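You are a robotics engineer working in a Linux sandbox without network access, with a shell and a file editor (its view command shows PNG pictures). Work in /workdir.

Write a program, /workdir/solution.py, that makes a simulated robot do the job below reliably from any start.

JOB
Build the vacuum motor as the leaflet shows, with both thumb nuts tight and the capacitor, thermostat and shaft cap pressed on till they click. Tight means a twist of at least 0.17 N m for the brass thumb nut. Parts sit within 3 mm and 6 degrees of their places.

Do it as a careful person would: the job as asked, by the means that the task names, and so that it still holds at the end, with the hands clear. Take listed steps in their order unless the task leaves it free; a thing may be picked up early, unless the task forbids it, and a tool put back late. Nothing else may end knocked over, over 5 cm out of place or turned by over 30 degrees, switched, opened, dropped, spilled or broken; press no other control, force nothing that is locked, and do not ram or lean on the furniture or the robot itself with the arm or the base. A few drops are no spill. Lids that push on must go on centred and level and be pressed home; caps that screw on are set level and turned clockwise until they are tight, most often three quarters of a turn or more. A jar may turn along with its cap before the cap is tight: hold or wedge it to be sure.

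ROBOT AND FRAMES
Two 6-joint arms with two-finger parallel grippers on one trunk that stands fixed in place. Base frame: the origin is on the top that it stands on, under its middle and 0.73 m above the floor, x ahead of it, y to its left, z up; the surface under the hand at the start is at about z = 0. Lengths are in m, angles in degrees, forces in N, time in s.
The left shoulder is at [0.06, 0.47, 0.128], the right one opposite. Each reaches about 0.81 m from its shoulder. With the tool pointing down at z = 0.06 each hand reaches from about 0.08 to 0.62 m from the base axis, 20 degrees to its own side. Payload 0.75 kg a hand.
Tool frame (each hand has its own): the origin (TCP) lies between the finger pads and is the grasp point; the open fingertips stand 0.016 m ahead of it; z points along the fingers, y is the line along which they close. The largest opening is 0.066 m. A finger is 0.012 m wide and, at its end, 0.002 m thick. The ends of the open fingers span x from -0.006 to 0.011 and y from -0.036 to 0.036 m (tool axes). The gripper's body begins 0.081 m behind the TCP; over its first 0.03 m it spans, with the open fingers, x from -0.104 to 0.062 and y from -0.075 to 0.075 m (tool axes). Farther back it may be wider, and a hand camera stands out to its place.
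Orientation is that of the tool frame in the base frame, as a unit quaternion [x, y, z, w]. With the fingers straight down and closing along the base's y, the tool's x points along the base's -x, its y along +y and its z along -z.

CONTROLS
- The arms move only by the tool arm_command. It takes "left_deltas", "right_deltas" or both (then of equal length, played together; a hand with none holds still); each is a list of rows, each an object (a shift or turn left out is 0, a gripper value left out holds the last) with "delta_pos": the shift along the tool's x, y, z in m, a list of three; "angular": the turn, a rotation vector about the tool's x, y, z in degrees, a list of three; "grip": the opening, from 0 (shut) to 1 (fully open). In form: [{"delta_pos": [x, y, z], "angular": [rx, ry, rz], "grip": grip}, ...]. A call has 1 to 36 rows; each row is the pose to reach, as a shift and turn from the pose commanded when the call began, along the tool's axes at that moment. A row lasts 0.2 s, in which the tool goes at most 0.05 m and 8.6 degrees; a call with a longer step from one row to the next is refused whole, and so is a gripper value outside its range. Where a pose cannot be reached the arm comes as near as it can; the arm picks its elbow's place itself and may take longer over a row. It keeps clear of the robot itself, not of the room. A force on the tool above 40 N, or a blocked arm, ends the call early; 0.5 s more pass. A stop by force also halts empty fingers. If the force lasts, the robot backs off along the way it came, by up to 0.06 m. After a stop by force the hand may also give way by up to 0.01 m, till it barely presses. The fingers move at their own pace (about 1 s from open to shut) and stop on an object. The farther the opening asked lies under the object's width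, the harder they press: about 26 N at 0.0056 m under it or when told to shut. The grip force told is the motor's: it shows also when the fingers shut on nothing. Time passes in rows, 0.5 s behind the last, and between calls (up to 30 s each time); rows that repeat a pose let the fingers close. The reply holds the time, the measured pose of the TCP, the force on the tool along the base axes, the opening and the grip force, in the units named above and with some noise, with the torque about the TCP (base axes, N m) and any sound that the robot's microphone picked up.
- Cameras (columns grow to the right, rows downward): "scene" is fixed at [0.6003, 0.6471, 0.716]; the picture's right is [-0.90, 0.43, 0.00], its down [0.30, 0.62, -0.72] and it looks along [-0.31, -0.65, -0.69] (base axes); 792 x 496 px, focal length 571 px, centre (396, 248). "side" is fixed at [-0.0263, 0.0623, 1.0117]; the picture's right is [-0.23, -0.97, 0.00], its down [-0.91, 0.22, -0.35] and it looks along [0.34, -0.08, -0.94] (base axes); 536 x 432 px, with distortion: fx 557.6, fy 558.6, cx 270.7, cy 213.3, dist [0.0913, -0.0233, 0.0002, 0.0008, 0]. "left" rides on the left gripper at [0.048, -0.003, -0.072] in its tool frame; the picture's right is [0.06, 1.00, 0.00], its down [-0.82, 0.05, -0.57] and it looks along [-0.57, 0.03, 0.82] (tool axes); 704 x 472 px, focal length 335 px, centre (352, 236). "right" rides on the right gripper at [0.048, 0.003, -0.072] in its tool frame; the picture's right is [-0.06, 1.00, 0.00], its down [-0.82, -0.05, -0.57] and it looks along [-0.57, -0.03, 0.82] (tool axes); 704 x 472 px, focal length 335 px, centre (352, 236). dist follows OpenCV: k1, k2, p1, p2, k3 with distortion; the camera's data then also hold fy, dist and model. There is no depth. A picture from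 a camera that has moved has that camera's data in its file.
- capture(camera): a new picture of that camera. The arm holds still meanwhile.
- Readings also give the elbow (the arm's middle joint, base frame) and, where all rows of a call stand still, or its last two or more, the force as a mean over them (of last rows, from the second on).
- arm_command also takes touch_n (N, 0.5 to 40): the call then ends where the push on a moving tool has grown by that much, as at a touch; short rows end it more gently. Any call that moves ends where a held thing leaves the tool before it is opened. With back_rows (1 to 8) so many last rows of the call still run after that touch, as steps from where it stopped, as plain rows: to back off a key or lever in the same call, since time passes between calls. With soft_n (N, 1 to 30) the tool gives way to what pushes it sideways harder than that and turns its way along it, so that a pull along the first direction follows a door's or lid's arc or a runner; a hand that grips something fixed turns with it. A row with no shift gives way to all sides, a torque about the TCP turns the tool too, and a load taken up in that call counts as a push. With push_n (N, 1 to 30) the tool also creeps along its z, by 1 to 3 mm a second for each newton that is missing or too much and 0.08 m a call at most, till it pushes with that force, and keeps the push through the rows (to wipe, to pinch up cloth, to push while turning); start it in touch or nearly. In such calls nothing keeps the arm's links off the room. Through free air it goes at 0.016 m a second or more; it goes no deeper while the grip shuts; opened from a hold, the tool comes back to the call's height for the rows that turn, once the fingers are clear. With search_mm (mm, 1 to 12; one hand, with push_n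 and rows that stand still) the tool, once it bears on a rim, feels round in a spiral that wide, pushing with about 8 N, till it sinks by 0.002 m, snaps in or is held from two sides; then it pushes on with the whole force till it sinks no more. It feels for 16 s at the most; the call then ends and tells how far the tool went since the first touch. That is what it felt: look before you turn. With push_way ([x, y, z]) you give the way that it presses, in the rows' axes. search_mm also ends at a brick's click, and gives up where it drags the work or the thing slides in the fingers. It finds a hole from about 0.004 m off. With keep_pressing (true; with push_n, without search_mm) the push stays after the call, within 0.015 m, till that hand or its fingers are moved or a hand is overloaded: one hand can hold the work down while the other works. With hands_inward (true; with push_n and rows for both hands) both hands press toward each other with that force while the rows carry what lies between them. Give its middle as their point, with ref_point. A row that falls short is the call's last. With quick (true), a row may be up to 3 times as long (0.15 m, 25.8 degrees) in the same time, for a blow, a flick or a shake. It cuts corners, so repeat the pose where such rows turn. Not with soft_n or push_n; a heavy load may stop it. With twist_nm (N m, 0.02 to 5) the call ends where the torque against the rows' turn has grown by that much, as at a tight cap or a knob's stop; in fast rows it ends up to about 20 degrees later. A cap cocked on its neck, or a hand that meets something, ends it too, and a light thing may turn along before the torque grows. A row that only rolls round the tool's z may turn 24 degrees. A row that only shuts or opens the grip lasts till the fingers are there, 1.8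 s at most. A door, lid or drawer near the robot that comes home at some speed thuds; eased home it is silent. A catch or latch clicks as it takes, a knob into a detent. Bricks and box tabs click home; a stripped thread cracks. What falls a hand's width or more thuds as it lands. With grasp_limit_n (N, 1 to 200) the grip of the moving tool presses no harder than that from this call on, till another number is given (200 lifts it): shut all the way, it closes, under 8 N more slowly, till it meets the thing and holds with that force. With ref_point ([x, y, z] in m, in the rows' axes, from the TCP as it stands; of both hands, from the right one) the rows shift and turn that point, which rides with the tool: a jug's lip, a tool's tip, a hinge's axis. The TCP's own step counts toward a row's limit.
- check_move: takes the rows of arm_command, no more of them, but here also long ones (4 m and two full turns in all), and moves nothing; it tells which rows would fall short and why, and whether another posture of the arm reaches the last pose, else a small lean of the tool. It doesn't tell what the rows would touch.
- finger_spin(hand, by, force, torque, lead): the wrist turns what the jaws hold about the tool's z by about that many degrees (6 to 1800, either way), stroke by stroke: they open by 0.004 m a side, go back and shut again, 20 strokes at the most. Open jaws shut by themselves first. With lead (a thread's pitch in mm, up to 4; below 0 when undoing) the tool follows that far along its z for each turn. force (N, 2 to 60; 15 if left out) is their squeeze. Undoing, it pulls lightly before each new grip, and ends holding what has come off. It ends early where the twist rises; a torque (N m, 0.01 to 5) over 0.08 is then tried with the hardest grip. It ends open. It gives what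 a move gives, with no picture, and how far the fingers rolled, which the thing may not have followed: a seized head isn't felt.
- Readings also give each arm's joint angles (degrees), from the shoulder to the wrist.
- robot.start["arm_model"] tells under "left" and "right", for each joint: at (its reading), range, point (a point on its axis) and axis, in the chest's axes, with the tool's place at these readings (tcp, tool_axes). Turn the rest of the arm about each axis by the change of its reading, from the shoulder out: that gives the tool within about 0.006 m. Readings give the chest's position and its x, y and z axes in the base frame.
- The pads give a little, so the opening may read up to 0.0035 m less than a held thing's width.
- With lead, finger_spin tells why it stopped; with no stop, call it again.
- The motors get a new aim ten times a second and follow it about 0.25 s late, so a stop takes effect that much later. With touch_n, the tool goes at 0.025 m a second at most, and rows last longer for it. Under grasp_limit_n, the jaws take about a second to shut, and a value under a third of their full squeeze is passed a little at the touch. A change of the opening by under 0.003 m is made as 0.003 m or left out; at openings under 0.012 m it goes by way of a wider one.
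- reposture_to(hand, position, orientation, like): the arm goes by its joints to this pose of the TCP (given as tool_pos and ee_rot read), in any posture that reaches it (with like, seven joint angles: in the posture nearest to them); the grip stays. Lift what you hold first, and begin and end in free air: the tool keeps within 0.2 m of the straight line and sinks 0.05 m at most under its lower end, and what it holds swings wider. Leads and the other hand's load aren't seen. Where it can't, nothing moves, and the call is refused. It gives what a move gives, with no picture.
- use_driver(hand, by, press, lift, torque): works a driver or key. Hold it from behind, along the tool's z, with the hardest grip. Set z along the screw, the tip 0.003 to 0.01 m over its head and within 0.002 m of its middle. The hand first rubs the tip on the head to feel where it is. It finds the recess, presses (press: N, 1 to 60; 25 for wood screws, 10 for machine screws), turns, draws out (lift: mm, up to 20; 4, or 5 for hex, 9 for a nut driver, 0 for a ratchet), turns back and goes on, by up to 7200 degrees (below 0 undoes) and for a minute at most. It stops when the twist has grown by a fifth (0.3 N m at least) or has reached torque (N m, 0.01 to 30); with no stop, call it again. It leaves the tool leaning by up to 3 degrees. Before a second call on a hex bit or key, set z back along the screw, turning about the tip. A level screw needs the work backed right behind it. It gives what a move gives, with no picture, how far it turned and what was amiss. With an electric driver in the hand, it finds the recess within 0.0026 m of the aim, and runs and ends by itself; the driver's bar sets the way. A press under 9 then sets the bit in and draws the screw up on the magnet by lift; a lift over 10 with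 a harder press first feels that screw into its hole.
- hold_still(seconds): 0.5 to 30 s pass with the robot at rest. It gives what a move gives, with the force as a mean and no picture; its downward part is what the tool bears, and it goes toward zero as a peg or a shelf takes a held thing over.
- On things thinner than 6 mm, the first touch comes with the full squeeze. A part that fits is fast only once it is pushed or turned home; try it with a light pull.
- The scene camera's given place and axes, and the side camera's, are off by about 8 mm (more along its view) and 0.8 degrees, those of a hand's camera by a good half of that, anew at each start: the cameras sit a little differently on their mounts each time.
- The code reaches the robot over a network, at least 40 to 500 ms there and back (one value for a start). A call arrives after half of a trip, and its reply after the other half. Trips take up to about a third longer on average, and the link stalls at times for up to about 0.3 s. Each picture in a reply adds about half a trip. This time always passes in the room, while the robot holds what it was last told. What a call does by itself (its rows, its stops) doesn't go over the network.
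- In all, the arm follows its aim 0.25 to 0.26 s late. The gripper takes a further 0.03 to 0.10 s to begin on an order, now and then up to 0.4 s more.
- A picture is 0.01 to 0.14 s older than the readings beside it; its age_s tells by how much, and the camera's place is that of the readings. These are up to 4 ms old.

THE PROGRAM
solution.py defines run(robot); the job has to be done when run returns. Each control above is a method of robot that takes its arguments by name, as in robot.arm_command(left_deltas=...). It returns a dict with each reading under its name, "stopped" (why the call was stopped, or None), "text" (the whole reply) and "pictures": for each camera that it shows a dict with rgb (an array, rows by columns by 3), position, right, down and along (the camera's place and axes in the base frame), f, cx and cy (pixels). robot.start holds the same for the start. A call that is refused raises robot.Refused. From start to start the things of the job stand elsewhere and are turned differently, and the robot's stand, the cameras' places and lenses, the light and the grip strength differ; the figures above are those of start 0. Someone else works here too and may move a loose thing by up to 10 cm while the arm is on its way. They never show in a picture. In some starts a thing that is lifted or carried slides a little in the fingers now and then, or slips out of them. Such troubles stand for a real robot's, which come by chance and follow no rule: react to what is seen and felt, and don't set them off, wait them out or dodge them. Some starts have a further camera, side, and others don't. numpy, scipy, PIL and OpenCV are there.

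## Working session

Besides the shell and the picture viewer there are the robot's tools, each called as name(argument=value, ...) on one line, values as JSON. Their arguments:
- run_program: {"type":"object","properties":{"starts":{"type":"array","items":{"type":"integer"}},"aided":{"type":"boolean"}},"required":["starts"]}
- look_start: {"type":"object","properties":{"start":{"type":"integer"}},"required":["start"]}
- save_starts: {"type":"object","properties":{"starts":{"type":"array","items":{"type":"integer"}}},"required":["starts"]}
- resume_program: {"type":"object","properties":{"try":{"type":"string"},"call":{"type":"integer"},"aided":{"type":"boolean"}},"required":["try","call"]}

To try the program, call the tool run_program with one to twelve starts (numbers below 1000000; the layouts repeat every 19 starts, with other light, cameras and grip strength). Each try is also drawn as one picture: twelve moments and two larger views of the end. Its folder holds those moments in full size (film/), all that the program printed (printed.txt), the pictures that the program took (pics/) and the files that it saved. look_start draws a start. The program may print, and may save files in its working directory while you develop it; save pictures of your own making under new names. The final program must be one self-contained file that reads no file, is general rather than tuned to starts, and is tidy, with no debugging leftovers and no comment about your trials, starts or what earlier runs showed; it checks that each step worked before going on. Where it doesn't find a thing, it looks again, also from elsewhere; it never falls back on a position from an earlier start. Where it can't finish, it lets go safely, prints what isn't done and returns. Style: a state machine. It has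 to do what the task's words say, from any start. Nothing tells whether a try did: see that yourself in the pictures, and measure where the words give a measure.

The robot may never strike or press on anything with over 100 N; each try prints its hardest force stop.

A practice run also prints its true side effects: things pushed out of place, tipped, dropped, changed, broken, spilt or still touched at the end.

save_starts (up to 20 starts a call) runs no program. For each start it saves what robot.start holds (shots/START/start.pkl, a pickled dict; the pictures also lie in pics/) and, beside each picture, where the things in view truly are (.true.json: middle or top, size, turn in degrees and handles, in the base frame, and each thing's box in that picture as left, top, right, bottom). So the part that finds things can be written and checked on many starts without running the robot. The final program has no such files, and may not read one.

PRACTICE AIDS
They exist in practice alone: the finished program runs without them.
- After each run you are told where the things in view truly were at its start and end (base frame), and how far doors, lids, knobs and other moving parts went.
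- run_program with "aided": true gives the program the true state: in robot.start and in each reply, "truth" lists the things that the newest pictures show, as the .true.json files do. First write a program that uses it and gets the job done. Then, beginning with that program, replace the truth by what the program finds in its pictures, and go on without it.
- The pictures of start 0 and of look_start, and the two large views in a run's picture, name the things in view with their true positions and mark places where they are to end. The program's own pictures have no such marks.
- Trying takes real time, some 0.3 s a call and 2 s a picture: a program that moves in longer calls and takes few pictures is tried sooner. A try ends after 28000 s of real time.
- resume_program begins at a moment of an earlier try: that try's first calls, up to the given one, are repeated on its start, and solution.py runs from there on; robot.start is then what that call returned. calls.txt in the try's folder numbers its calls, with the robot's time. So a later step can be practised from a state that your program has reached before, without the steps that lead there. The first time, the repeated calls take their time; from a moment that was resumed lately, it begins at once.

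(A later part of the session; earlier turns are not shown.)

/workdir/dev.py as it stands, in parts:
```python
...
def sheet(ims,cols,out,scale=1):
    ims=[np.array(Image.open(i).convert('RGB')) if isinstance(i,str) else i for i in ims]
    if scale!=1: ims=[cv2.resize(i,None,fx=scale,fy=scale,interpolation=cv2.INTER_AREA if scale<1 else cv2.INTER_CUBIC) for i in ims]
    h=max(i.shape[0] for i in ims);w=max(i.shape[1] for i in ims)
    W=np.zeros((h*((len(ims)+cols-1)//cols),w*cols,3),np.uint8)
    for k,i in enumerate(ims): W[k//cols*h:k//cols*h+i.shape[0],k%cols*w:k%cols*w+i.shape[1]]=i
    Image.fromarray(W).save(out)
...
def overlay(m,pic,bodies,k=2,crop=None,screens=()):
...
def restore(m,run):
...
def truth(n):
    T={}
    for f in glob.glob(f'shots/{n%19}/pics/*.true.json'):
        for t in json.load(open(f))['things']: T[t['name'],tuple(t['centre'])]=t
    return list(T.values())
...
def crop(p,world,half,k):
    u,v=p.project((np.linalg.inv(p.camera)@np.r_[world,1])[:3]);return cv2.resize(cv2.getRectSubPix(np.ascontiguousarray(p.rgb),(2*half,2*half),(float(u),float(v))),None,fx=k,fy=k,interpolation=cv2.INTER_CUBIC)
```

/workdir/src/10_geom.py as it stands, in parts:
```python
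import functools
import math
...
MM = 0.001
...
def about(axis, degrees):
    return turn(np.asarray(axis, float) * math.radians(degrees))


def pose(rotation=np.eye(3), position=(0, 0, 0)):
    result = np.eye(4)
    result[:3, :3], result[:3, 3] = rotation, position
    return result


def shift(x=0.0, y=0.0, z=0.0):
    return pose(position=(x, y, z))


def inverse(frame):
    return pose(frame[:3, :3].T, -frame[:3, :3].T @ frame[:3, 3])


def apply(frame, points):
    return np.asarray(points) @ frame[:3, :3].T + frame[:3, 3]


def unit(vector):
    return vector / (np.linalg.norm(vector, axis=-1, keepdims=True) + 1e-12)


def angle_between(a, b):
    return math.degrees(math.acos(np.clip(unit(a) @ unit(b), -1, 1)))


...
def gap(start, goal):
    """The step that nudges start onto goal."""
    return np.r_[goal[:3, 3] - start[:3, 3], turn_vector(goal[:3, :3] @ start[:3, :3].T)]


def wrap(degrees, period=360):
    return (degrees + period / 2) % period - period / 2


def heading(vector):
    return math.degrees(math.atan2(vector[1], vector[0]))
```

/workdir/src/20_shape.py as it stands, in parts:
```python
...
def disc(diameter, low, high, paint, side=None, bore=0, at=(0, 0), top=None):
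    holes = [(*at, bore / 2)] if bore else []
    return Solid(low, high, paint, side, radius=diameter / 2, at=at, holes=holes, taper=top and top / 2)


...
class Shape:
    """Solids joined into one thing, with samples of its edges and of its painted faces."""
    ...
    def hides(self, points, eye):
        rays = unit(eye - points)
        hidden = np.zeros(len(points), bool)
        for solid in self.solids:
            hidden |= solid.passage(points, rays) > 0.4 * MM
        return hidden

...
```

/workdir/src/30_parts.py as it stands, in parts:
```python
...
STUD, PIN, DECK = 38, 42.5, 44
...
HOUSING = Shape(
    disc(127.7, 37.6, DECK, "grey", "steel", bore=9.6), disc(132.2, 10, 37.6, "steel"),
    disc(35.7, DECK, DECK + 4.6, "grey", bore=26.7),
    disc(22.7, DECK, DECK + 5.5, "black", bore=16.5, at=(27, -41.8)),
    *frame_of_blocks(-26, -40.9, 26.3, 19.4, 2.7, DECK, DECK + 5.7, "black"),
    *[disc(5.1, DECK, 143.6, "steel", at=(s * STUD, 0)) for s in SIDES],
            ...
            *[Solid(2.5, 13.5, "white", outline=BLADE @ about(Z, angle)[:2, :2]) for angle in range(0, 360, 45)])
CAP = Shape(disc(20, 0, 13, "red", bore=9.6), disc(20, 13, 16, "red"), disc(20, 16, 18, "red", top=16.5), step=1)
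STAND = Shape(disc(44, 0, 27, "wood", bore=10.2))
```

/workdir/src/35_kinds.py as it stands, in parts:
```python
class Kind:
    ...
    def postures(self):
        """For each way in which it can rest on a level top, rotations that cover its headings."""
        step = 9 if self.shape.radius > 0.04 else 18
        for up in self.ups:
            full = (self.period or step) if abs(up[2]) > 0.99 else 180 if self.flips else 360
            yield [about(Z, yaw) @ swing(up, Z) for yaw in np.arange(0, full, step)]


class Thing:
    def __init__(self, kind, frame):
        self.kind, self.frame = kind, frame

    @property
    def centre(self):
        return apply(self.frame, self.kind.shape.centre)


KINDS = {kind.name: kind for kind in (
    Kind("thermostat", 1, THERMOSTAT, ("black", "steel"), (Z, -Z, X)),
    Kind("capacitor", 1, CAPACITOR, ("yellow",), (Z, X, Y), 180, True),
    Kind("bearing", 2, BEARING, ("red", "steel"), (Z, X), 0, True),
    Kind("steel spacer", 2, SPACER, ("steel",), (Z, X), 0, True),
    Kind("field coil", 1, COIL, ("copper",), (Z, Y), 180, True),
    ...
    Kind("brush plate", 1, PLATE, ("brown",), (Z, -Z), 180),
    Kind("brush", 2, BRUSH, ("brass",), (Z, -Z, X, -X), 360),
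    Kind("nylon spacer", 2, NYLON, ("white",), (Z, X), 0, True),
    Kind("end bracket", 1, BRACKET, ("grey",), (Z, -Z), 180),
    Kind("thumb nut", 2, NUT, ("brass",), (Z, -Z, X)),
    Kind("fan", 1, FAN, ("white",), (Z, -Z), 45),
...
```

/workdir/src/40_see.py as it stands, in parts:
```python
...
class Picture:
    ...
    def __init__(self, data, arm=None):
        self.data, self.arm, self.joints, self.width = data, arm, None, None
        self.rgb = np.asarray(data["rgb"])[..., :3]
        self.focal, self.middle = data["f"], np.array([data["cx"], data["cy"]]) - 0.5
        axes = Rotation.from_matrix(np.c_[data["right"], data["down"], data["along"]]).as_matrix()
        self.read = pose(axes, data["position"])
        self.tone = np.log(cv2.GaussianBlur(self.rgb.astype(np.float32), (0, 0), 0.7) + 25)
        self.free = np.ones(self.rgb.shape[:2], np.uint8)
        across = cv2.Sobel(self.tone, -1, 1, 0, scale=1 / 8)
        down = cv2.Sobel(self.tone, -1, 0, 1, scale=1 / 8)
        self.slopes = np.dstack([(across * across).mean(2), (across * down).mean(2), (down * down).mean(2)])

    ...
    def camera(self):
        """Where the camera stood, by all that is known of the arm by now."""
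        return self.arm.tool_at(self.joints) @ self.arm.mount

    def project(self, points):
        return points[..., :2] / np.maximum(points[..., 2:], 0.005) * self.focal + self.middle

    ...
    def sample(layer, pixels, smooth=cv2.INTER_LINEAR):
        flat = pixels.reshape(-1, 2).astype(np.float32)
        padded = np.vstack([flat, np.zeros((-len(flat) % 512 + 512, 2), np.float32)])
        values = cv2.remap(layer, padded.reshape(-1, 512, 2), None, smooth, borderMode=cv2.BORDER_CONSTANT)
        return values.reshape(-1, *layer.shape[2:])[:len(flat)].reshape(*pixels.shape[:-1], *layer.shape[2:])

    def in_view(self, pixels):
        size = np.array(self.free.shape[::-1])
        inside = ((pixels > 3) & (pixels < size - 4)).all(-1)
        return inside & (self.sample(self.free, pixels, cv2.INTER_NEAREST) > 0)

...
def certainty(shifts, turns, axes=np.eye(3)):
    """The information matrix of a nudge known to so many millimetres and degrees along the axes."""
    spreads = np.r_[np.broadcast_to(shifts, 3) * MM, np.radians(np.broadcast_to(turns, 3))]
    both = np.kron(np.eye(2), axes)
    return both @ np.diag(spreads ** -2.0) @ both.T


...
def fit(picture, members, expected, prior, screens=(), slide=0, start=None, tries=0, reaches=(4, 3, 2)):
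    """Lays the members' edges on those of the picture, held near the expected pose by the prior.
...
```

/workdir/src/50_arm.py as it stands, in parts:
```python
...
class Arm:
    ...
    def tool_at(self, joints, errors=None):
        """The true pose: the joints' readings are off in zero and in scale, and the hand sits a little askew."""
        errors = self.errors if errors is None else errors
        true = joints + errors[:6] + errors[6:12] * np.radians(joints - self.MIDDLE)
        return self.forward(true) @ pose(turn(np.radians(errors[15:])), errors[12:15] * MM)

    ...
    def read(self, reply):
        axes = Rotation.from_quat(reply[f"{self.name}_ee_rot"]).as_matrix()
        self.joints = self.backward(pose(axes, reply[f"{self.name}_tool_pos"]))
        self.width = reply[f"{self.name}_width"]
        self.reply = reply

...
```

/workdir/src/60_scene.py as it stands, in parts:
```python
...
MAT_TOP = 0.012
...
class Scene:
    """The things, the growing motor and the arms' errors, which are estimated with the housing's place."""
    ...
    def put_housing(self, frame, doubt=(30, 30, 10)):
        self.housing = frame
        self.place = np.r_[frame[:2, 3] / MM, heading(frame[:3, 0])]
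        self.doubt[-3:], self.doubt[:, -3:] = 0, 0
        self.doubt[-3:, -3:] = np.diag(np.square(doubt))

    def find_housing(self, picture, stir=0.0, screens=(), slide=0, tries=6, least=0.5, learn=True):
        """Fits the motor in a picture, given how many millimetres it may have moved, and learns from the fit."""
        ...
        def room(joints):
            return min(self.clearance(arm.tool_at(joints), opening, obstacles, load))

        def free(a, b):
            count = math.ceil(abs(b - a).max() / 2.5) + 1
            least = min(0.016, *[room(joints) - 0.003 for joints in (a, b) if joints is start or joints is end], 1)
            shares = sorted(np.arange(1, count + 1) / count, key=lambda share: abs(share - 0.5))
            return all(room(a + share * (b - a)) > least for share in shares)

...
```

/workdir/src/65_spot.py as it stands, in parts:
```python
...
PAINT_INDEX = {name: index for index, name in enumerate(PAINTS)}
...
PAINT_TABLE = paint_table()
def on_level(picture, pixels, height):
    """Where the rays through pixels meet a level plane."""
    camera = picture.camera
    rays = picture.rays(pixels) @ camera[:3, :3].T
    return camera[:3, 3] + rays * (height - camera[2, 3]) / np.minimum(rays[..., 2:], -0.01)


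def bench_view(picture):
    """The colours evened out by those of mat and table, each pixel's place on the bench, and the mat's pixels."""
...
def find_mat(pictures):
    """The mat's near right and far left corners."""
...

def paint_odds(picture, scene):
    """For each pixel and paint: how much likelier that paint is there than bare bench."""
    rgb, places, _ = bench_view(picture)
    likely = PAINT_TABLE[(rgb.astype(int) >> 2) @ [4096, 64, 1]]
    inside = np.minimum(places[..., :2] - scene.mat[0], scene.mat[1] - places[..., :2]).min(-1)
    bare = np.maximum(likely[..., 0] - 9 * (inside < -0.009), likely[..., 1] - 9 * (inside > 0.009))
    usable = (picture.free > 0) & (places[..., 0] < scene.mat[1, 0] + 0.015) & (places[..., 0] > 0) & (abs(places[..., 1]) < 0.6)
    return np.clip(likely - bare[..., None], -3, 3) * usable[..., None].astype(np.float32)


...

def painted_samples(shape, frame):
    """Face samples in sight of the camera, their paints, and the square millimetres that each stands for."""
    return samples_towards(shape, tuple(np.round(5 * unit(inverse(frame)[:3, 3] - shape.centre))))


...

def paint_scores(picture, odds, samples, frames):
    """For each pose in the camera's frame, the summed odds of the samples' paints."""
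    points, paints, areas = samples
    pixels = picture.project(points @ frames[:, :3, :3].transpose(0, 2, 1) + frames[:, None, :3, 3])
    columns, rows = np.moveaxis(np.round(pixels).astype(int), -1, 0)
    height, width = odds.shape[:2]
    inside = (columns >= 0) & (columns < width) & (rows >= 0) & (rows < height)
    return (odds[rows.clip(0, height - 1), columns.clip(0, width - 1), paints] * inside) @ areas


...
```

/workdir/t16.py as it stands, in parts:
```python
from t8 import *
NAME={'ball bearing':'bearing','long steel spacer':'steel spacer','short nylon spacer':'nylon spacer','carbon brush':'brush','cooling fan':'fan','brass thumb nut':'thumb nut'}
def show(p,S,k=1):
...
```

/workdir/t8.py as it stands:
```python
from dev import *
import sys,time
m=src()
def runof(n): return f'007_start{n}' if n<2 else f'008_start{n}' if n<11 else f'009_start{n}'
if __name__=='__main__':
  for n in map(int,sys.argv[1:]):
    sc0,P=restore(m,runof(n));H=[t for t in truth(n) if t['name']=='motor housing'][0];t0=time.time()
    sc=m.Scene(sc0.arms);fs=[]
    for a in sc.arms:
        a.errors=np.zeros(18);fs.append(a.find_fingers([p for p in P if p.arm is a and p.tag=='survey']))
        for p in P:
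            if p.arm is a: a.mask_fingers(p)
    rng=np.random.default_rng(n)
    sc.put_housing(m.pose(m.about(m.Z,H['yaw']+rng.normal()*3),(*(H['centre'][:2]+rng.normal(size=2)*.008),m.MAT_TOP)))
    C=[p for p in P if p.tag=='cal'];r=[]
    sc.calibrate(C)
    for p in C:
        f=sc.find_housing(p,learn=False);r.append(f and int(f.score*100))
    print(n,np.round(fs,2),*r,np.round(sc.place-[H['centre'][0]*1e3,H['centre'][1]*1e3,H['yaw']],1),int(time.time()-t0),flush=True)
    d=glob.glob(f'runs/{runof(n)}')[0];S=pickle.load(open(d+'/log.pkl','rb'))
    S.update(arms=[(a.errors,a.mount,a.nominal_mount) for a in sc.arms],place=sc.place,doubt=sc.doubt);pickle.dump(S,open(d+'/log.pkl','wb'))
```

View /workdir/v/a.png

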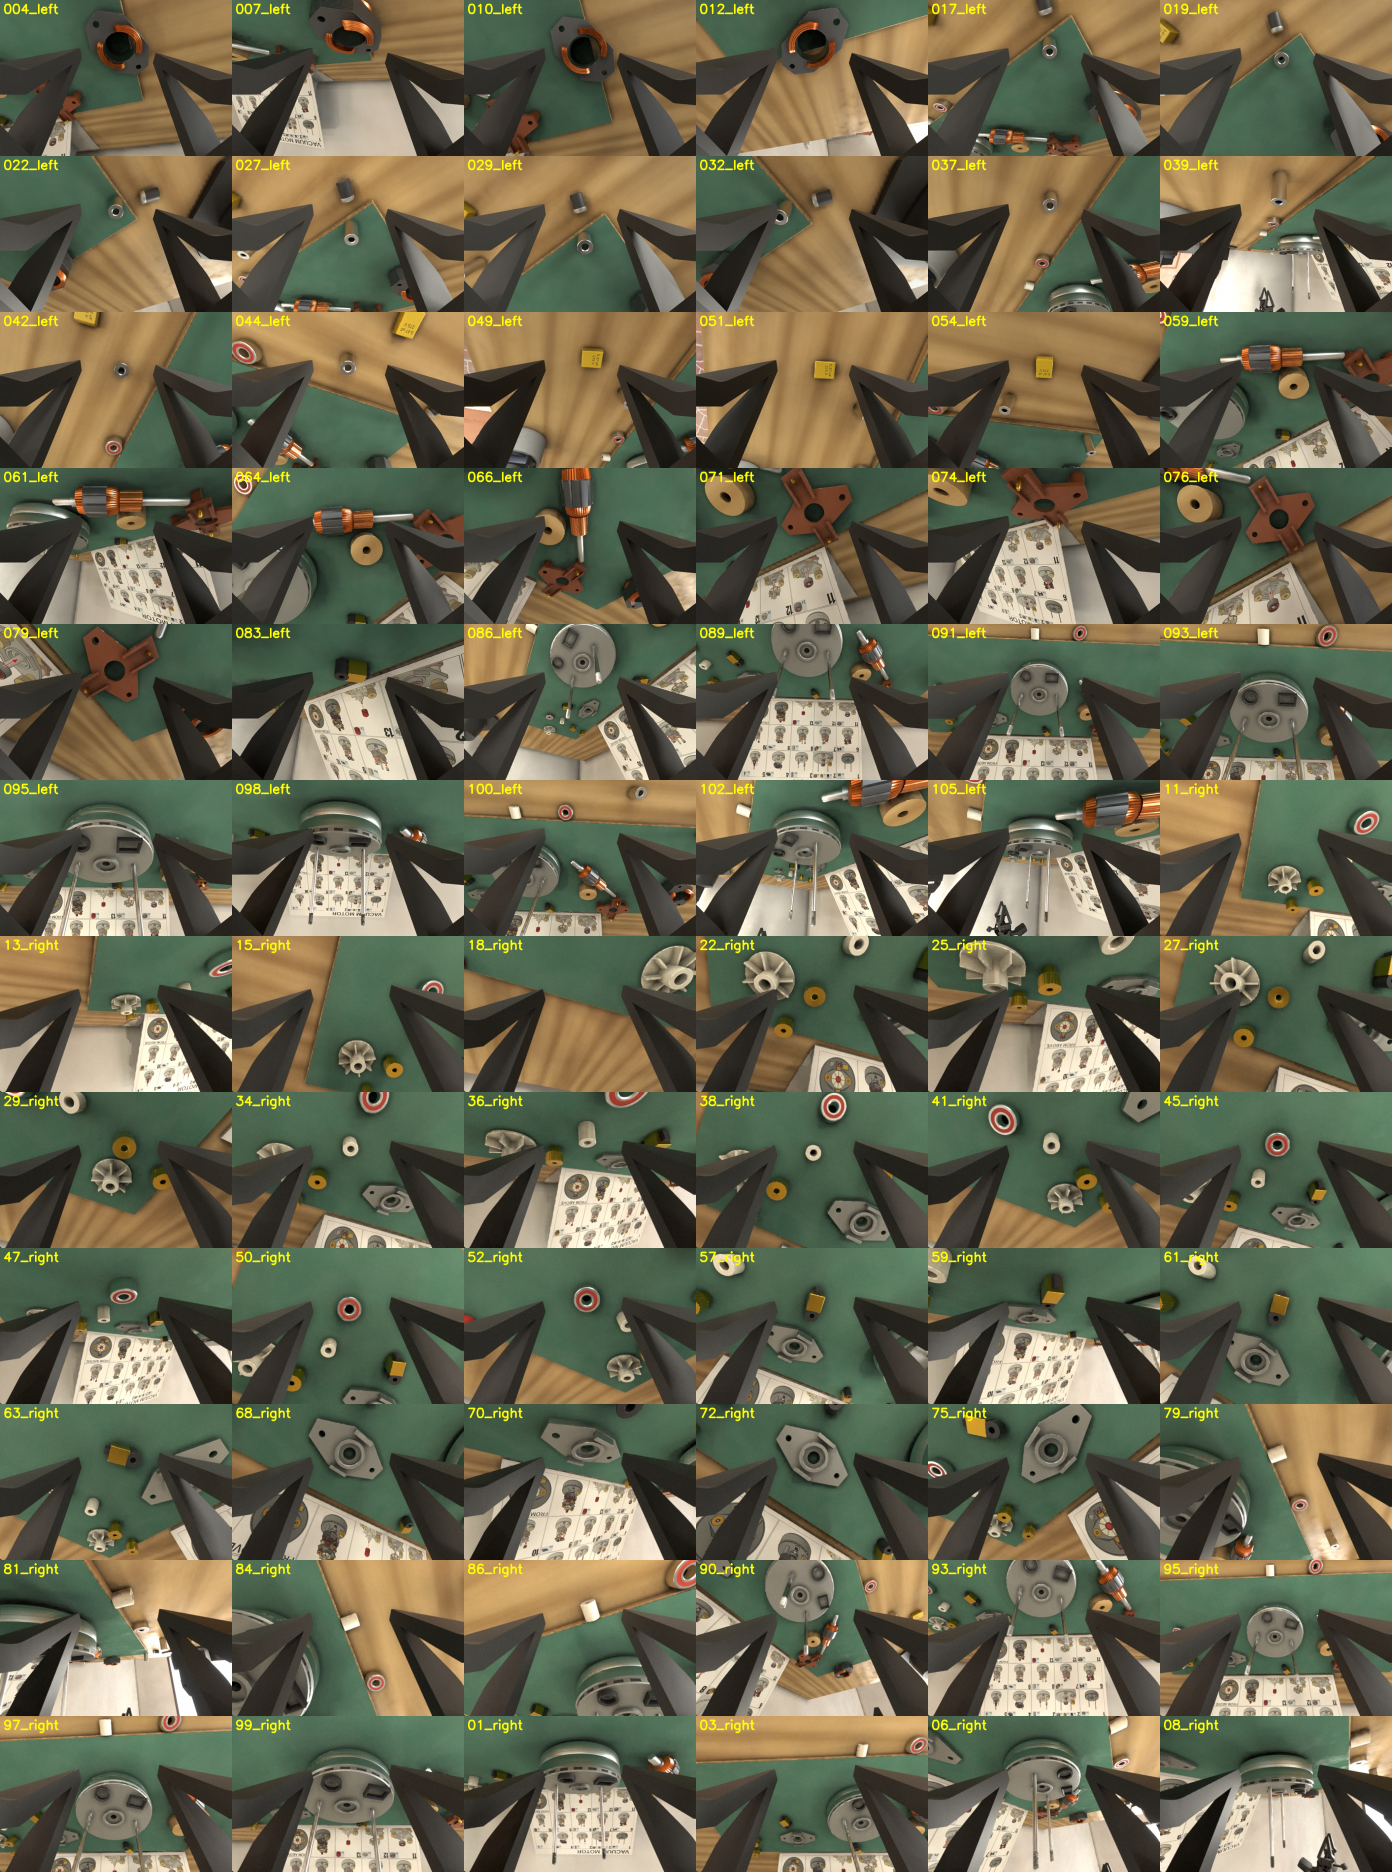

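```bash
cd /workdir && python3 - <<'EOF'
import re
p='src/30_parts.py';s=open(p).read()
s=s.replace('CAP = Shape(disc(20, 0, 13, "red", bore=9.6), disc(20, 13, 16, "red"), disc(20, 16, 18, "red", top=16.5), step=1)',
'CAP = Shape(disc(17.2, 0, 10, "red", bore=9.6), disc(17.2, 10, 12.3, "red"), disc(17.2, 12.3, 14.6, "red", top=13.5), step=1)')
open(p,'w').write(s)
p='src/10_geom.py';s=open(p).read()
s=s.replace('import functools','import copy\nimport functools')
open(p,'w').write(s)
p='src/65_spot.py';s=open(p).read()
a=s.index('def paint_odds');b=s.index('def painted_samples')
s=s[:a]+'''def with_odds(picture, scene):
    """A copy of the picture that tells for each pixel and paint how much likelier it is there than bare bench."""
    rgb, places, _ = bench_view(picture)
    likely = PAINT_TABLE[(rgb.astype(int) >> 2) @ [4096, 64, 1]]
    inside = np.minimum(places[..., :2] - scene.mat[0], scene.mat[1] - places[..., :2]).min(-1)
    bare = np.maximum(likely[..., 0] - 9 * (inside < -0.009), likely[..., 1] - 9 * (inside > 0.009))
    bare = np.maximum(bare, likely.max(-1) - 3.7)
    view = copy.copy(picture)
    view.free = picture.free * (places[..., 0] < scene.mat[1, 0] + 0.015) * (places[..., 0] > 0) * (abs(places[..., 1]) < 0.6)
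    view.odds = np.clip(likely - bare[..., None], -3, 3).astype(np.float32) * view.free[..., None]
    return view


def blank_out(view, clouds, frame=np.eye(4)):
    """Takes no more notice of what the outlines of clouds of points cover."""
    covered, to_camera = np.zeros_like(view.free), inverse(view.camera) @ frame
    for cloud in clouds:
        seen = apply(to_camera, cloud)
        seen = seen[seen[:, 2] > 0.03]
        if len(seen) > 2:
            cv2.fillConvexPoly(covered, cv2.convexHull(np.round(view.project(seen)).astype(np.int32)), 1)
    covered = cv2.dilate(covered, np.ones((7, 7), np.uint8)) > 0
    view.odds[covered], view.free[covered] = 0, 0


'''+s[b:]
a=s.index('def paint_scores')
s=s[:a]+'''def paint_scores(view, samples, frames):
    """For each pose in the camera's frame, the mean odds of the samples' paints."""
    points, paints, areas = samples
    pixels = view.project(points @ frames[:, :3, :3].transpose(0, 2, 1) + frames[:, None, :3, 3])
    columns, rows = np.moveaxis(np.round(pixels).astype(int), -1, 0)
    height, width = view.free.shape
    inside = (columns >= 0) & (columns < width) & (rows >= 0) & (rows < height)
    return (view.odds[rows.clip(0, height - 1), columns.clip(0, width - 1), paints] * inside) @ areas / areas.sum()


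class Sighting(Thing):
    """A part as one picture shows it: its quality tells how well colours and edges agree."""

    def __init__(self, kind, view, found, slant):
        seen = found.frame @ shift(*-kind.shape.centre)
        super().__init__(kind, view.camera @ seen)
        samples = painted_samples(kind.shape, seen)
        self.view, self.slant, self.shown = view, slant, found.shown
        self.size = math.sqrt(samples[2].sum()) * (0.9 if slant else 1)
        self.quality = paint_scores(view, samples, seen[None])[0] / 3 / max(found.shown, 0.6) + 2.5 * (found.score - 0.45)
        self.merit = self.size * self.quality * self.shown


def resting_poses(scene, kind, view, pixel):
    """Groups of like poses in which a part may lie at a pixel: level, or propped on the mat's edge if that is near."""
    shape, place, camera = kind.shape, on_level(view, pixel, 0.018), view.camera[:3, 3]
    gaps = np.r_[place[:2] - scene.mat[0], scene.mat[1] - place[:2]]
    hinge = np.cross(Z, (-X, -Y, X, Y)[np.argmin(gaps)])
    props = [(0, floor) for floor in {MAT_TOP * (gaps.min() > margin) for margin in (-0.005, 0.008)}]
    if abs(gaps.min()) < min(shape.radius, 0.045) + 0.003:
        props += [(slant, 0) for slant in (16, 32, 48)]
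    for rotations in kind.postures():
        for slant, floor in props:
            group = []
            for rotation in about(hinge, slant) @ rotations:
                height = floor - ((shape.cloud - shape.centre) @ rotation[2]).min()
                centre = camera + (place - camera) * (height - camera[2]) / (place[2] - camera[2])
                group.append(pose(rotation, centre - rotation @ shape.centre))
            yield group, slant


def slid(view, shape, frame, reach):
    """The level shift of a pose, up to reach, that suits the colours best, and how well."""
    line, to_camera = np.linspace(-reach, reach, 7), inverse(view.camera)
    trials = np.tile(frame, (49, 1, 1))
    trials[:, :2, 3] += np.stack(np.meshgrid(line, line), -1).reshape(-1, 2)
    scores = paint_scores(view, painted_samples(shape, to_camera @ frame), to_camera @ trials)
    return scores.max(), trials[scores.argmax()]


def sight(view, scene, kind, pixel):
    """The likely ways to explain what lies round a pixel as a part of that kind."""
    rough = []
    for group, slant in resting_poses(scene, kind, view, pixel):
        trials = sorted((slid(view, kind.shape, frame, 0.25 * kind.shape.radius + 0.003) for frame in group), key=lambda trial: -trial[0])
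        others = [trial for trial in trials if np.linalg.norm(gap(trial[1], trials[0][1])[3:]) > 0.7]
        rough += [(*trial, slant) for trial in trials[:1] + others[:not slant]]
    least = max(0.5, 0.6 * max(trial[0] for trial in rough))
    return [refine(view, kind, frame, slant) for score, frame, slant in rough if score > least]


def refine(view, kind, frame, slant):
    """Brings a rough pose onto the colours, then onto the edges."""
    shape, to_camera, chance = kind.shape, inverse(view.camera), np.random.default_rng(0)
    middle, centred = frame @ shift(*shape.centre), shift(*-shape.centre)
    samples, tilt = painted_samples(shape, to_camera @ frame), 8 if slant else 0.7
    leeway = np.r_[np.array([1, 1, 0]) * (0.05 * shape.radius + MM), np.radians([tilt / 2, tilt / 2, 4])]
    for scale in (1, 0.6, 0.3):
        steps = np.vstack([np.zeros(6), chance.normal(size=(40, 6)) * leeway * scale])
        trials = np.tile(middle, (len(steps), 1, 1))
        trials[:, :3, :3] = Rotation.from_rotvec(steps[:, 3:]).as_matrix() @ middle[:3, :3]
        trials[:, :3, 3] += steps[:, :3]
        middle = trials[paint_scores(view, samples, to_camera @ trials @ centred).argmax()]
    prior = certainty((2.5, 2.5, 3 if slant else 1.5), (tilt, tilt, 5), to_camera[:3, :3])
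    return Sighting(kind, view, fit(view, [(shape, centred)], to_camera @ middle, prior), slant)


def seeds(view, kind):
    """Pixels round which a kind's key paints are thick."""
    size = min(kind.shape.radius, 0.035) * view.focal / view.camera[2, 3] / 2
    key = np.maximum(view.odds[::2, ::2, [PAINT_INDEX[paint] for paint in kind.keys]].max(-1), 0)
    thick = cv2.GaussianBlur(key, (0, 0), 0.6 * size)
    peaks = (thick >= cv2.dilate(thick, np.ones((int(size) | 1,) * 2, np.uint8))) & (thick > 0.28)
    return 2.0 * np.argwhere(peaks)[:, ::-1]


def overlap(a, b):
    """Whether two things claim the same room."""
    small, large = sorted((a, b), key=lambda thing: thing.kind.shape.radius)
    away = (apply(large.frame, large.kind.shape.cloud) - small.centre) * [1, 1, 0.5]
    return np.linalg.norm(away, axis=1).min() < 0.009 or np.linalg.norm((large.centre - small.centre)[:2]) < 0.018


def alike(a, b):
    return (a.kind is b.kind and np.linalg.norm(a.centre - b.centre) < 0.009 + 0.1 * a.kind.shape.radius
            and a.kind.difference(a.frame, b.frame) < 22)


def confirmed(sighting, views):
    """The best of the sightings that all views give of the same pose, with the quality of them all."""
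    kind, sightings = sighting.kind, [sighting]
    for view in views:
        seen = apply(inverse(view.camera) @ sighting.frame, kind.shape.cloud[::5])
        if view is not sighting.view and 0.05 < seen[0, 2] < 0.4 and view.in_view(view.project(seen)).mean() > 0.8:
            sightings.append(refine(view, kind, slid(view, kind.shape, sighting.frame, 0.007)[1], sighting.slant))
    weights = [each.shown * (0.3 / np.linalg.norm(each.centre - each.view.camera[:3, 3])) ** 2 for each in sightings]
    best = copy.copy(max(sightings, key=lambda each: each.quality * each.shown))
    best.quality = np.dot(weights, [each.quality for each in sightings]) / (sum(weights) + 0.3)
    best.merit = best.quality * math.sqrt(best.size)
    return best


def spot(pictures, scene, stock, near=None, within=0.0):
    """The loose parts that pictures show, at most as many as are in stock; with near, only those about a point."""
    views, kept = [with_odds(picture, scene) for picture in pictures], []
    for view in views:
        blank_out(view, scene.fixtures)
        for shape, place in scene.built:
            blank_out(view, shape.pieces, scene.housing @ place)
    for large in (True, False):
        sightings, distinct = [], []
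        for view in views:
            for kind in [kind for kind in stock if stock[kind] and (kind.shape.radius > 0.03) == large]:
                for pixel in seeds(view, kind):
                    place = on_level(view, pixel, 0.02)
                    close = near is None or np.linalg.norm((place - near)[:2]) < within + kind.shape.radius
                    if close and np.linalg.norm(place - view.camera[:3, 3]) < 0.42:
                        sightings += sight(view, scene, kind, pixel)
        for sighting in sorted(sightings, key=lambda each: -each.merit):
            rivals = [other for other in distinct if np.linalg.norm(other.centre - sighting.centre) < 0.02]
            if sighting.quality > 0.25 and sighting.shown > 0.55 and len(rivals) < 8 and not any(alike(sighting, other) for other in rivals):
                distinct.append(sighting)
        for sighting in sorted((confirmed(each, views) for each in distinct), key=lambda each: -each.merit):
            spare = stock[sighting.kind] > sum(other.kind is sighting.kind for other in kept)
            if spare and sighting.quality > 0.25 and not any(overlap(sighting, other) for other in kept):
                kept.append(sighting)
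                for view in views:
                    blank_out(view, sighting.kind.shape.pieces, sighting.frame)
    return kept


def find_deck(pictures, scene):
    """Roughly where the middle of the housing's grey deck is."""
    grid = np.mgrid[0.05:0.55:0.004, -0.4:0.4:0.004, MAT_TOP + DECK * MM:1][..., 0].transpose(1, 2, 0)
    total, count = 0, 0.5
    for picture in pictures:
        view = with_odds(picture, scene)
        pixels = view.project(apply(inverse(view.camera), grid))
        total, count = total + view.sample(view.odds[..., PAINT_INDEX["grey"]].copy(), pixels), count + view.in_view(pixels)
    grey = cv2.GaussianBlur(total / count, (0, 0), 9)
    return grid[np.unravel_index(grey.argmax(), grey.shape)]


def sight_housing(picture, scene, deck):
    """The housing's pose by its colours, among which its two black sockets tell its heading."""
    view = with_odds(picture, scene)
    frame = slid(view, HOUSING, shift(deck[0], deck[1], MAT_TOP), 0.045)[1]
    frame = slid(view, HOUSING, frame, 0.012)[1]
    turned = [slid(view, HOUSING, frame @ pose(about(Z, yaw)), 0.006) for yaw in range(0, 360, 4)]
    return max(turned, key=lambda trial: trial[0])[1]
'''
open(p,'w').write(s)
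p='src/35_kinds.py';s=open(p).read()
s=s.replace('''

class Thing:''','''
    def twins(self, step=10):
        """The poses, in its own frame, in which it looks as it did."""
        over = shift(*self.shape.centre) @ pose(about(X, 180)) @ shift(*-self.shape.centre)
        turns = [pose(about(Z, angle)) for angle in np.arange(0, 360, self.period or step)]
        return turns + [twin @ over for twin in turns if self.flips]

    def difference(self, a, b):
        """By how many degrees two of its poses differ visibly."""
        if not self.period:
            angle = angle_between(a[:3, 2], b[:3, 2])
            return min(angle, 180 - angle) if self.flips else angle
        return min(math.degrees(np.linalg.norm(gap(a @ twin, b)[3:])) for twin in self.twins())


class Thing:''')
open(p,'w').write(s)
EOF
cat > t18.py <<'EOF'
from t8 import *
NAME={'ball bearing':'bearing','long steel spacer':'steel spacer','short nylon spacer':'nylon spacer','carbon brush':'brush','cooling fan':'fan','brass thumb nut':'thumb nut'}
def show(p,S,k=1):
    S=[s for s in S if m.apply(m.inverse(p.camera),s.centre)[2]>.05]
    im=overlay(m,p,[([(s.kind.shape,np.eye(4))],m.inverse(p.camera)@s.frame) for s in S],k) if S else p.rgb.copy()
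    for s in S:
        u,v=p.project(m.apply(m.inverse(p.camera),s.centre))*k;cv2.putText(im,f'{s.kind.name[:7]} {getattr(s,"quality",0):.2f}',(int(u)-30,int(v)+28),0,.42,(255,255,255),1,cv2.LINE_AA)
    return im
def compare(S,T):
    left=list(S);msg=[]
    for t in T:
        nm=NAME.get(t['name'],t['name'])
        if nm=='motor housing': continue
        c=[s for s in left if s.kind.name==nm and np.linalg.norm(s.centre-t['centre'])<.025]
        if not c: msg.append(f"MISS {nm} {t['centre']} tilt{t['tilt']}");continue
        s=c[0];left.remove(s);tilt=m.angle_between(s.frame[:3,2],m.Z);d=abs(tilt-t['tilt'])
        if s.kind.flips: d=min(d,abs(180-tilt-t['tilt']))
        e=np.linalg.norm(s.centre-t['centre'])
        if d>10 or e>.009 or s.quality<.45: msg.append(f"{nm}: e{e*1e3:.0f} tilt {tilt:.0f}/{t['tilt']} q{s.quality:.2f}")
    return msg,[f"{s.kind.name[:6]} {s.centre[0]:.2f},{s.centre[1]:.2f} t{m.angle_between(s.frame[:3,2],m.Z):.0f} q{s.quality:.2f}" for s in left]
if __name__=='__main__':
  for n in map(int,sys.argv[1:]):
    sc,P=restore(m,runof(n));t0=time.time();V=[p for p in P if p.tag=='survey'];sc.mat=m.find_mat(V)
    S=m.spot(V,sc,{k:k.count for k in m.KINDS.values()});a,b=compare(S,truth(n))
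    print(n,f'{time.time()-t0:.0f}s',' | '.join(a),'||',' | '.join(b),flush=True)
    pickle.dump(dict(mat=sc.mat,things=[(s.kind.name,s.frame,s.slant,s.quality) for s in S]),open(f'v/things{n}.pkl','wb'))
EOF
export OMP_NUM_THREADS=1; (python3 t18.py 0 2 4 6 8 10 12 14 16 18 > v/o1 2>&1 &) ; timeout 570 python3 t18.py 1 3 5 7 9 11 13 15 17 > v/o2 2>&1; cat v/o1 v/o2
```

```text
0 45s MISS steel spacer [0.164, 0.183, 0.016] tilt0 | steel spacer: e13 tilt 18/0 q1.14 | brush: e4 tilt 179/0 q0.98 || stand 0.39,0.12 t1 q1.81 | capaci 0.10,0.23 t90 q1.38 | thermo 0.19,0.35 t89 q0.99 | shaft  0.22,-0.38 t0 q1.07
2 39s brush: e2 tilt 180/0 q0.81 || stand 0.39,0.22 t2 q1.72 | capaci 0.24,0.37 t90 q1.46 | thermo 0.19,0.25 t89 q1.18 | shaft  0.22,-0.20 t1 q1.16
4 36s steel spacer: e13 tilt 17/0 q0.86 | steel spacer: e3 tilt 1/0 q0.36 || stand 0.39,0.06 t1 q1.76 | capaci 0.20,0.35 t90 q1.26 | thermo 0.34,0.30 t90 q1.10 | shaft  0.24,-0.38 t0 q1.13
6 33s MISS steel spacer [0.242, 0.352, 0.028] tilt0 | steel spacer: e18 tilt 1/0 q0.64 | brush: e4 tilt 179/0 q1.06 || stand 0.34,0.23 t1 q1.71 | capaci 0.11,0.28 t90 q1.24 | shaft  0.15,-0.29 t90 q1.11 | thermo 0.20,0.28 t90 q0.76
8 32s steel spacer: e1 tilt 1/0 q0.31 | brush: e2 tilt 179/0 q0.91 || stand 0.39,0.12 t1 q1.84 | capaci 0.18,0.33 t89 q1.44 | thermo 0.23,0.25 t90 q1.20 | shaft  0.16,-0.29 t0 q0.81
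10 31s bearing: e9 tilt 4/0 q1.59 | steel spacer: e6 tilt 0/0 q0.44 | steel spacer: e6 tilt 114/90 q1.23 | brush: e4 tilt 179/0 q1.10 || stand 0.33,0.17 t1 q1.76 | capaci 0.20,0.45 t89 q1.16 | thermo 0.19,0.31 t90 q1.09 | shaft  0.15,-0.27 t0 q1.01
12 29s bearing: e3 tilt 29/46 q1.38 | brush: e6 tilt 180/0 q1.00 | brush: e5 tilt 179/0 q1.10 || stand 0.39,0.12 t1 q1.77 | capaci 0.27,0.36 t90 q1.37 | thermo 0.19,0.32 t90 q1.38 | shaft  0.20,-0.30 t0 q1.07
14 33s thumb nut: e17 tilt 0/0 q1.16 || stand 0.39,0.17 t1 q1.75 | capaci 0.22,0.20 t90 q1.53 | shaft  0.18,-0.27 t0 q1.06 | thermo 0.17,0.34 t90 q0.70
16 25s bearing: e10 tilt 39/39 q1.25 | steel spacer: e13 tilt 19/0 q0.97 | armature: e10 tilt 90/90 q1.11 | brush plate: e9 tilt 1/0 q1.42 | brush: e9 tilt 178/0 q1.12 || stand 0.35,0.18 t1 q1.76 | capaci 0.22,0.44 t90 q1.22 | thermo 0.28,0.45 t90 q0.90 | shaft  0.20,-0.35 t91 q0.76
1 42s MISS steel spacer [0.132, 0.336, 0.016] tilt0 | brush: e12 tilt 35/0 q0.79 | brush: e3 tilt 179/0 q0.94 || stand 0.34,0.13 t0 q1.74 | capaci 0.17,0.36 t90 q1.33 | thermo 0.12,0.18 t91 q1.06 | shaft  0.17,-0.30 t0 q1.21
3 31s brush: e4 tilt 179/0 q0.88 | brush: e3 tilt 180/0 q1.10 || stand 0.39,0.23 t0 q1.84 | capaci 0.18,0.33 t90 q1.44 | shaft  0.20,-0.24 t1 q1.05 | thermo 0.29,0.50 t89 q0.89
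5 37s steel spacer: e16 tilt 1/0 q1.03 | MISS steel spacer [0.129, 0.279, 0.016] tilt0 | brush: e2 tilt 179/0 q1.06 || stand 0.34,0.18 t0 q1.72 | capaci 0.19,0.21 t90 q1.56 | shaft  0.19,-0.33 t1 q1.10 | thermo 0.22,0.46 t90 q0.88
7 31s steel spacer: e3 tilt 1/0 q0.35 | brush: e7 tilt 179/0 q0.99 || stand 0.34,0.17 t1 q1.81 | capaci 0.21,0.37 t89 q1.54 | shaft  0.24,-0.29 t0 q1.20 | thermo 0.26,0.26 t89 q1.04
9 34s MISS steel spacer [0.25, 0.408, 0.028] tilt0 | brush: e6 tilt 178/0 q0.93 || stand 0.39,0.23 t1 q1.79 | capaci 0.28,0.48 t125 q1.30 | thermo 0.22,0.36 t91 q1.32 | shaft  0.32,-0.25 t1 q1.24 | steel  0.16,-0.58 t90 q0.27
11 37s bearing: e11 tilt 1/0 q1.55 | MISS steel spacer [0.119, 0.23, 0.016] tilt0 | brush: e2 tilt 180/0 q1.11 | brush: e3 tilt 179/0 q1.00 || stand 0.34,0.18 t0 q1.72 | capaci 0.28,0.33 t89 q1.26 | thermo 0.16,0.34 t89 q1.10 | shaft  0.26,-0.34 t0 q1.15
13 33s brush: e5 tilt 179/0 q1.03 | brush: e6 tilt 180/0 q0.99 || stand 0.34,0.17 t1 q1.78 | capaci 0.27,0.39 t90 q1.36 | shaft  0.18,-0.24 t1 q1.17 | thermo 0.28,0.43 t89 q0.95
15 30s steel spacer: e13 tilt 12/0 q0.98 || stand 0.34,0.12 t1 q1.71 | capaci 0.08,0.30 t90 q1.38 | thermo 0.17,0.22 t90 q1.24 | shaft  0.18,-0.29 t1 q1.13
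17 29s steel spacer: e10 tilt 8/0 q0.83 | brush: e16 tilt 180/0 q0.71 | brush: e4 tilt 179/0 q0.94 | fan: e13 tilt 179/0 q1.26 || stand 0.39,0.13 t0 q1.76 | capaci 0.30,0.29 t90 q1.46 | shaft  0.28,-0.28 t0 q1.17 | thermo 0.17,0.33 t89 q0.84
```

```bash
cd /workdir && cat > t19.py <<'EOF'
from t18 import *
out=[]
for n in (0,1,5,6,9,11,4,16):
    sc,P=restore(m,runof(n));V=[p for p in P if p.tag=='survey']
    row=[]
    for t in truth(n):
        if 'steel' in t['name']:
            k=0
            for p in V:
                c=m.apply(m.inverse(p.camera),t['centre'])
                if .05<c[2]<.4 and p.in_view(p.project(c)[None])[0] and k<5: row.append(crop(p,t['centre'],30,2));k+=1
            row+=[np.zeros((120,120,3),np.uint8)]*(5-k)
    out+=row
sheet(out,10,'v/a.png')
EOF
python3 t19.py
```

```text
(no output)
```

View /workdir/v/a.png

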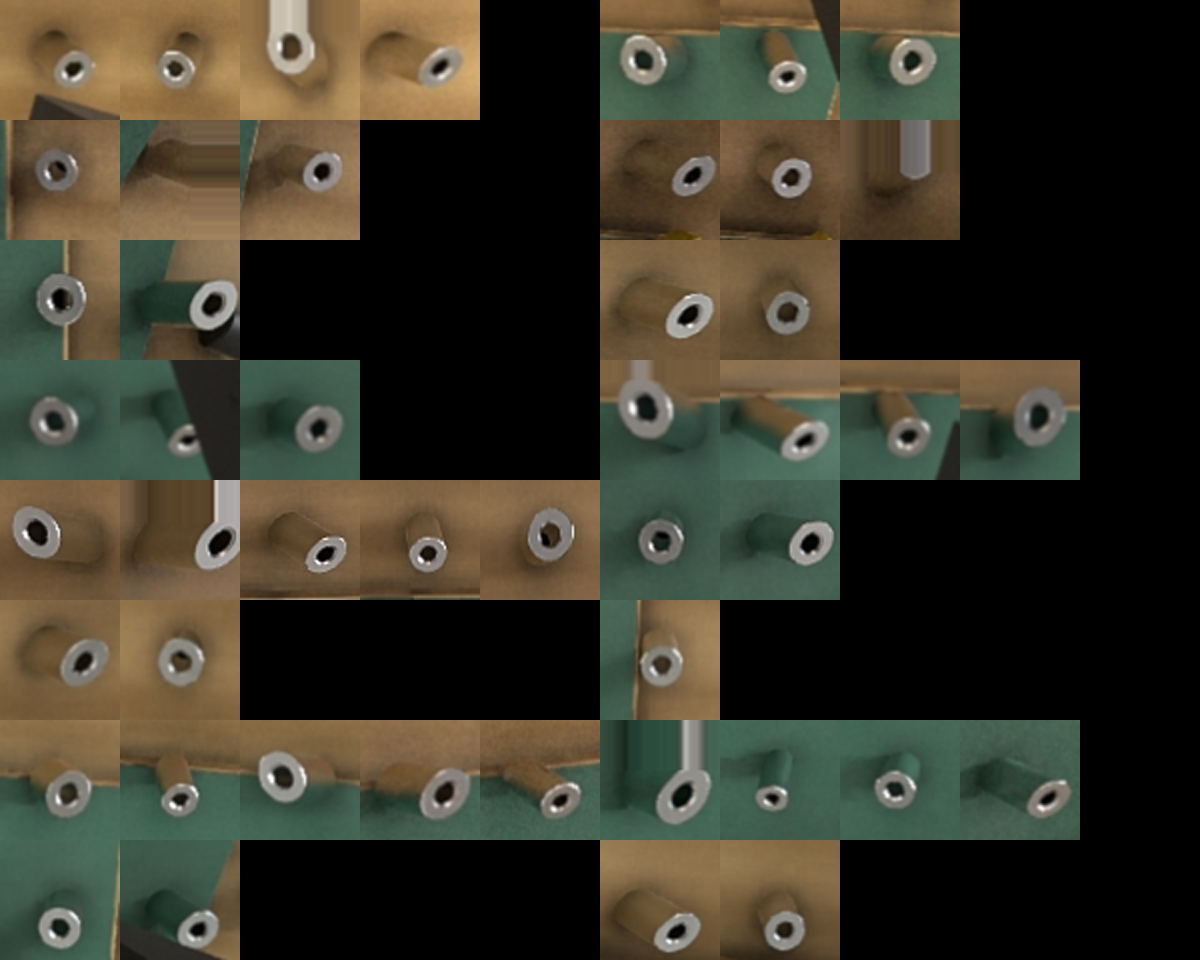

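```bash
cd /workdir && python3 - <<'EOF'
p='src/65_spot.py';s=open(p).read()
a=s.index('def painted_samples');b=s.index('def paint_scores')
s=s[:a]+'''def painted_samples(view, shape, frame):
    """Face samples in sight of the camera, their paints, and the square millimetres that each stands for."""
    way = unit(apply(inverse(frame), view.camera[:3, 3]) - shape.centre)
    return samples_towards(shape, tuple(np.round(5 * way)), tuple(np.round(2 * frame[2, :3])))


@functools.lru_cache(maxsize=None)
def samples_towards(shape, way, up):
    every, way = max(1, len(shape.faces) // 330), unit(np.array(way))
    index = shape.shuffle[::every]
    index = index[shape.normals[index] @ way > 0.1]
    index = index[~shape.hides(shape.faces[index], shape.centre + 0.25 * way)]
    facing = shape.normals[index] @ way
    mirrors_bench = (shape.paints[index] == "steel") & ((2 * facing[:, None] * shape.normals[index] - way) @ up < 0)
    paints = np.array([PAINT_INDEX[paint] for paint in shape.paints[index]])
    return shape.faces[index], paints, facing * np.where(mirrors_bench, 0.05, 1) * every * (1.3 * shape.step / MM) ** 2


'''+s[b:]
s=s.replace('''        samples = painted_samples(kind.shape, seen)
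''','''        samples = painted_samples(view, kind.shape, self.frame)
''')
s=s.replace('painted_samples(shape, to_camera @ frame)','painted_samples(view, shape, frame)')
s=s.replace('''    for rotations in kind.postures():
        for slant, floor in props:
            group = []
''','''    for rotations in kind.postures():
        size = np.ptp(shape.cloud @ rotations[0].T, axis=0)
        for slant, floor in props:
            if slant and size[2] > 1.1 * size[:2].min():
                continue
            group = []
''')
open(p,'w').write(s)
p='src/35_kinds.py';s=open(p).read()
s=s.replace('pose(about(X, 180))','pose(about(Y, 180))')
s=s.replace('(Z, -Z, X, -X), 360)','(Z, X), 360, True)')
s=s.replace("full = (self.period or step) if abs(up[2]) > 0.99 else 180 if self.flips else 360","full = (self.period or step) if abs(up[2]) > 0.99 else 180 if self.flips and self.period < 360 else 360")
open(p,'w').write(s)
p='src/40_see.py';s=open(p).read()
s=s.replace('''        return self.arm.tool_at(self.joints) @ self.arm.mount
''','''        key = self.arm.errors.tobytes(), self.arm.mount.tobytes()
        if self.known[0] != key:
            self.known = key, self.arm.tool_at(self.joints) @ self.arm.mount
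        return self.known[1]
''').replace("self.data, self.arm, self.joints, self.width = data, arm, None, None","self.data, self.arm, self.joints, self.width, self.known = data, arm, None, None, (None, None)")
open(p,'w').write(s)
EOF
export OMP_NUM_THREADS=1; (python3 t18.py 0 2 4 6 8 10 12 14 16 18 > v/o1 2>&1 &) ; timeout 570 python3 t18.py 1 3 5 7 9 11 13 15 17 > v/o2 2>&1; sleep 20; cut -d'|' -f1-20 v/o1 v/o2 | sed 's/||.*//'
```

```text
0 29s  
2 27s  
4 26s armature: e18 tilt 89/90 q0.97 
6 24s  
8 23s bearing: e4 tilt 20/36 q1.56 
10 24s steel spacer: e9 tilt 78/90 q1.41 
12 24s  
14 25s thumb nut: e17 tilt 0/0 q1.16 
16 18s bearing: e10 tilt 33/39 q1.39 | armature: e10 tilt 90/90 q1.11 | brush plate: e9 tilt 1/0 q1.42 
1 34s armature: e16 tilt 89/90 q1.03 | brush: e12 tilt 35/0 q0.79 
3 24s  
5 23s  
7 21s  
9 21s  
11 27s  
13 26s  
15 25s  
17 21s fan: e13 tilt 179/0 q1.26 
```

```bash
cd /workdir && cat > t20.py <<'EOF'
from t8 import *
for n in map(int,sys.argv[1:]):
    sc0,P=restore(m,runof(n));H=[t for t in truth(n) if t['name']=='motor housing'][0];t0=time.time()
    sc=m.Scene(sc0.arms)
    for a in sc.arms: a.errors=np.zeros(18)
    V=[p for p in P if p.tag=='survey' and p.arm is sc.arms[0]];C=[p for p in P if p.tag=='cal']
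    sc.mat=np.array([[.1,-.5],[.52,.5]]);d=m.find_deck(V,sc);r=[]
    for p in C[:3]+C[-7:-5]:
        F=m.sight_housing(p,sc,d);sc.put_housing(F);f=sc.find_housing(p,slide=25,tries=20,learn=False)
        r.append((int(m.wrap(m.heading(F[:3,0])-H['yaw'])),f and int(100*f.score)))
    print(n,np.round((d-H['centre'])[:2]*1e3),r,int(time.time()-t0),flush=True)
EOF
export OMP_NUM_THREADS=1; (python3 t20.py 0 2 4 6 8 10 12 14 16 18 > v/o1 2>&1 &) ; timeout 570 python3 t20.py 1 3 5 7 9 11 13 15 17 > v/o2 2>&1; sleep 8; cat v/o1 v/o2
```

```text
0 [ 6. 10.] [(2, 73), (-2, 71), (-2, 70), (2, 68), (-58, None)] 2
2 [16.  7.] [(-2, 75), (-2, 70), (2, 66), (-2, 65), (-130, None)] 2
4 [1. 3.] [(-3, 74), (-3, 73), (-3, 73), (1, 63), (-55, None)] 2
6 [ 4. 14.] [(5, 69), (2, 65), (5, 69), (-166, 52), (-82, None)] 2
8 [ 2. 18.] [(2, 76), (2, 74), (2, 76), (2, 67), (5, 68)] 3
10 [  0. -17.] [(-2, 74), (5, 72), (-2, 61), (2, 79), (-122, None)] 3
12 [-2. 30.] [(5, 64), (5, 56), (-2, None), (-2, 76), (5, 60)] 2
14 [14. 16.] [(5, 57), (-6, 52), (2, 69), (-146, None), (-138, None)] 2
16 [2. 9.] [(137, None), (69, None), (-71, None), (0, 56), (-15, None)] 2
18 [2. 2.] [(-2, 72), (-2, 70), (2, 73), (122, None), (2, 70)] 2
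1 [  0. -10.] [(-2, 73), (-6, 71), (-2, 73), (-2, 79), (-126, None)] 2
3 [-2.  6.] [(2, 73), (2, 68), (5, 65), (2, 79), (-130, None)] 2
5 [0. 8.] [(2, 72), (5, 71), (2, 75), (-166, None), (-130, None)] 2
7 [8. 8.] [(-2, 77), (-2, 74), (-2, 75), (-158, None), (2, 71)] 2
9 [2. 6.] [(2, 65), (2, 74), (5, 75), (2, 66), (-134, None)] 2
11 [-8. -4.] [(-2, 73), (2, 73), (-2, 74), (2, 78), (-118, None)] 2
13 [16. 20.] [(5, 75), (-2, 75), (2, 63), (2, 70), (-122, None)] 2
15 [ 3. -0.] [(-7, 73), (121, None), (-3, 74), (1, 78), (-3, 76)] 3
17 [-14.  -2.] [(2, 67), (-6, 56), (-2, 60), (-78, None), (9, 69)] 3
```

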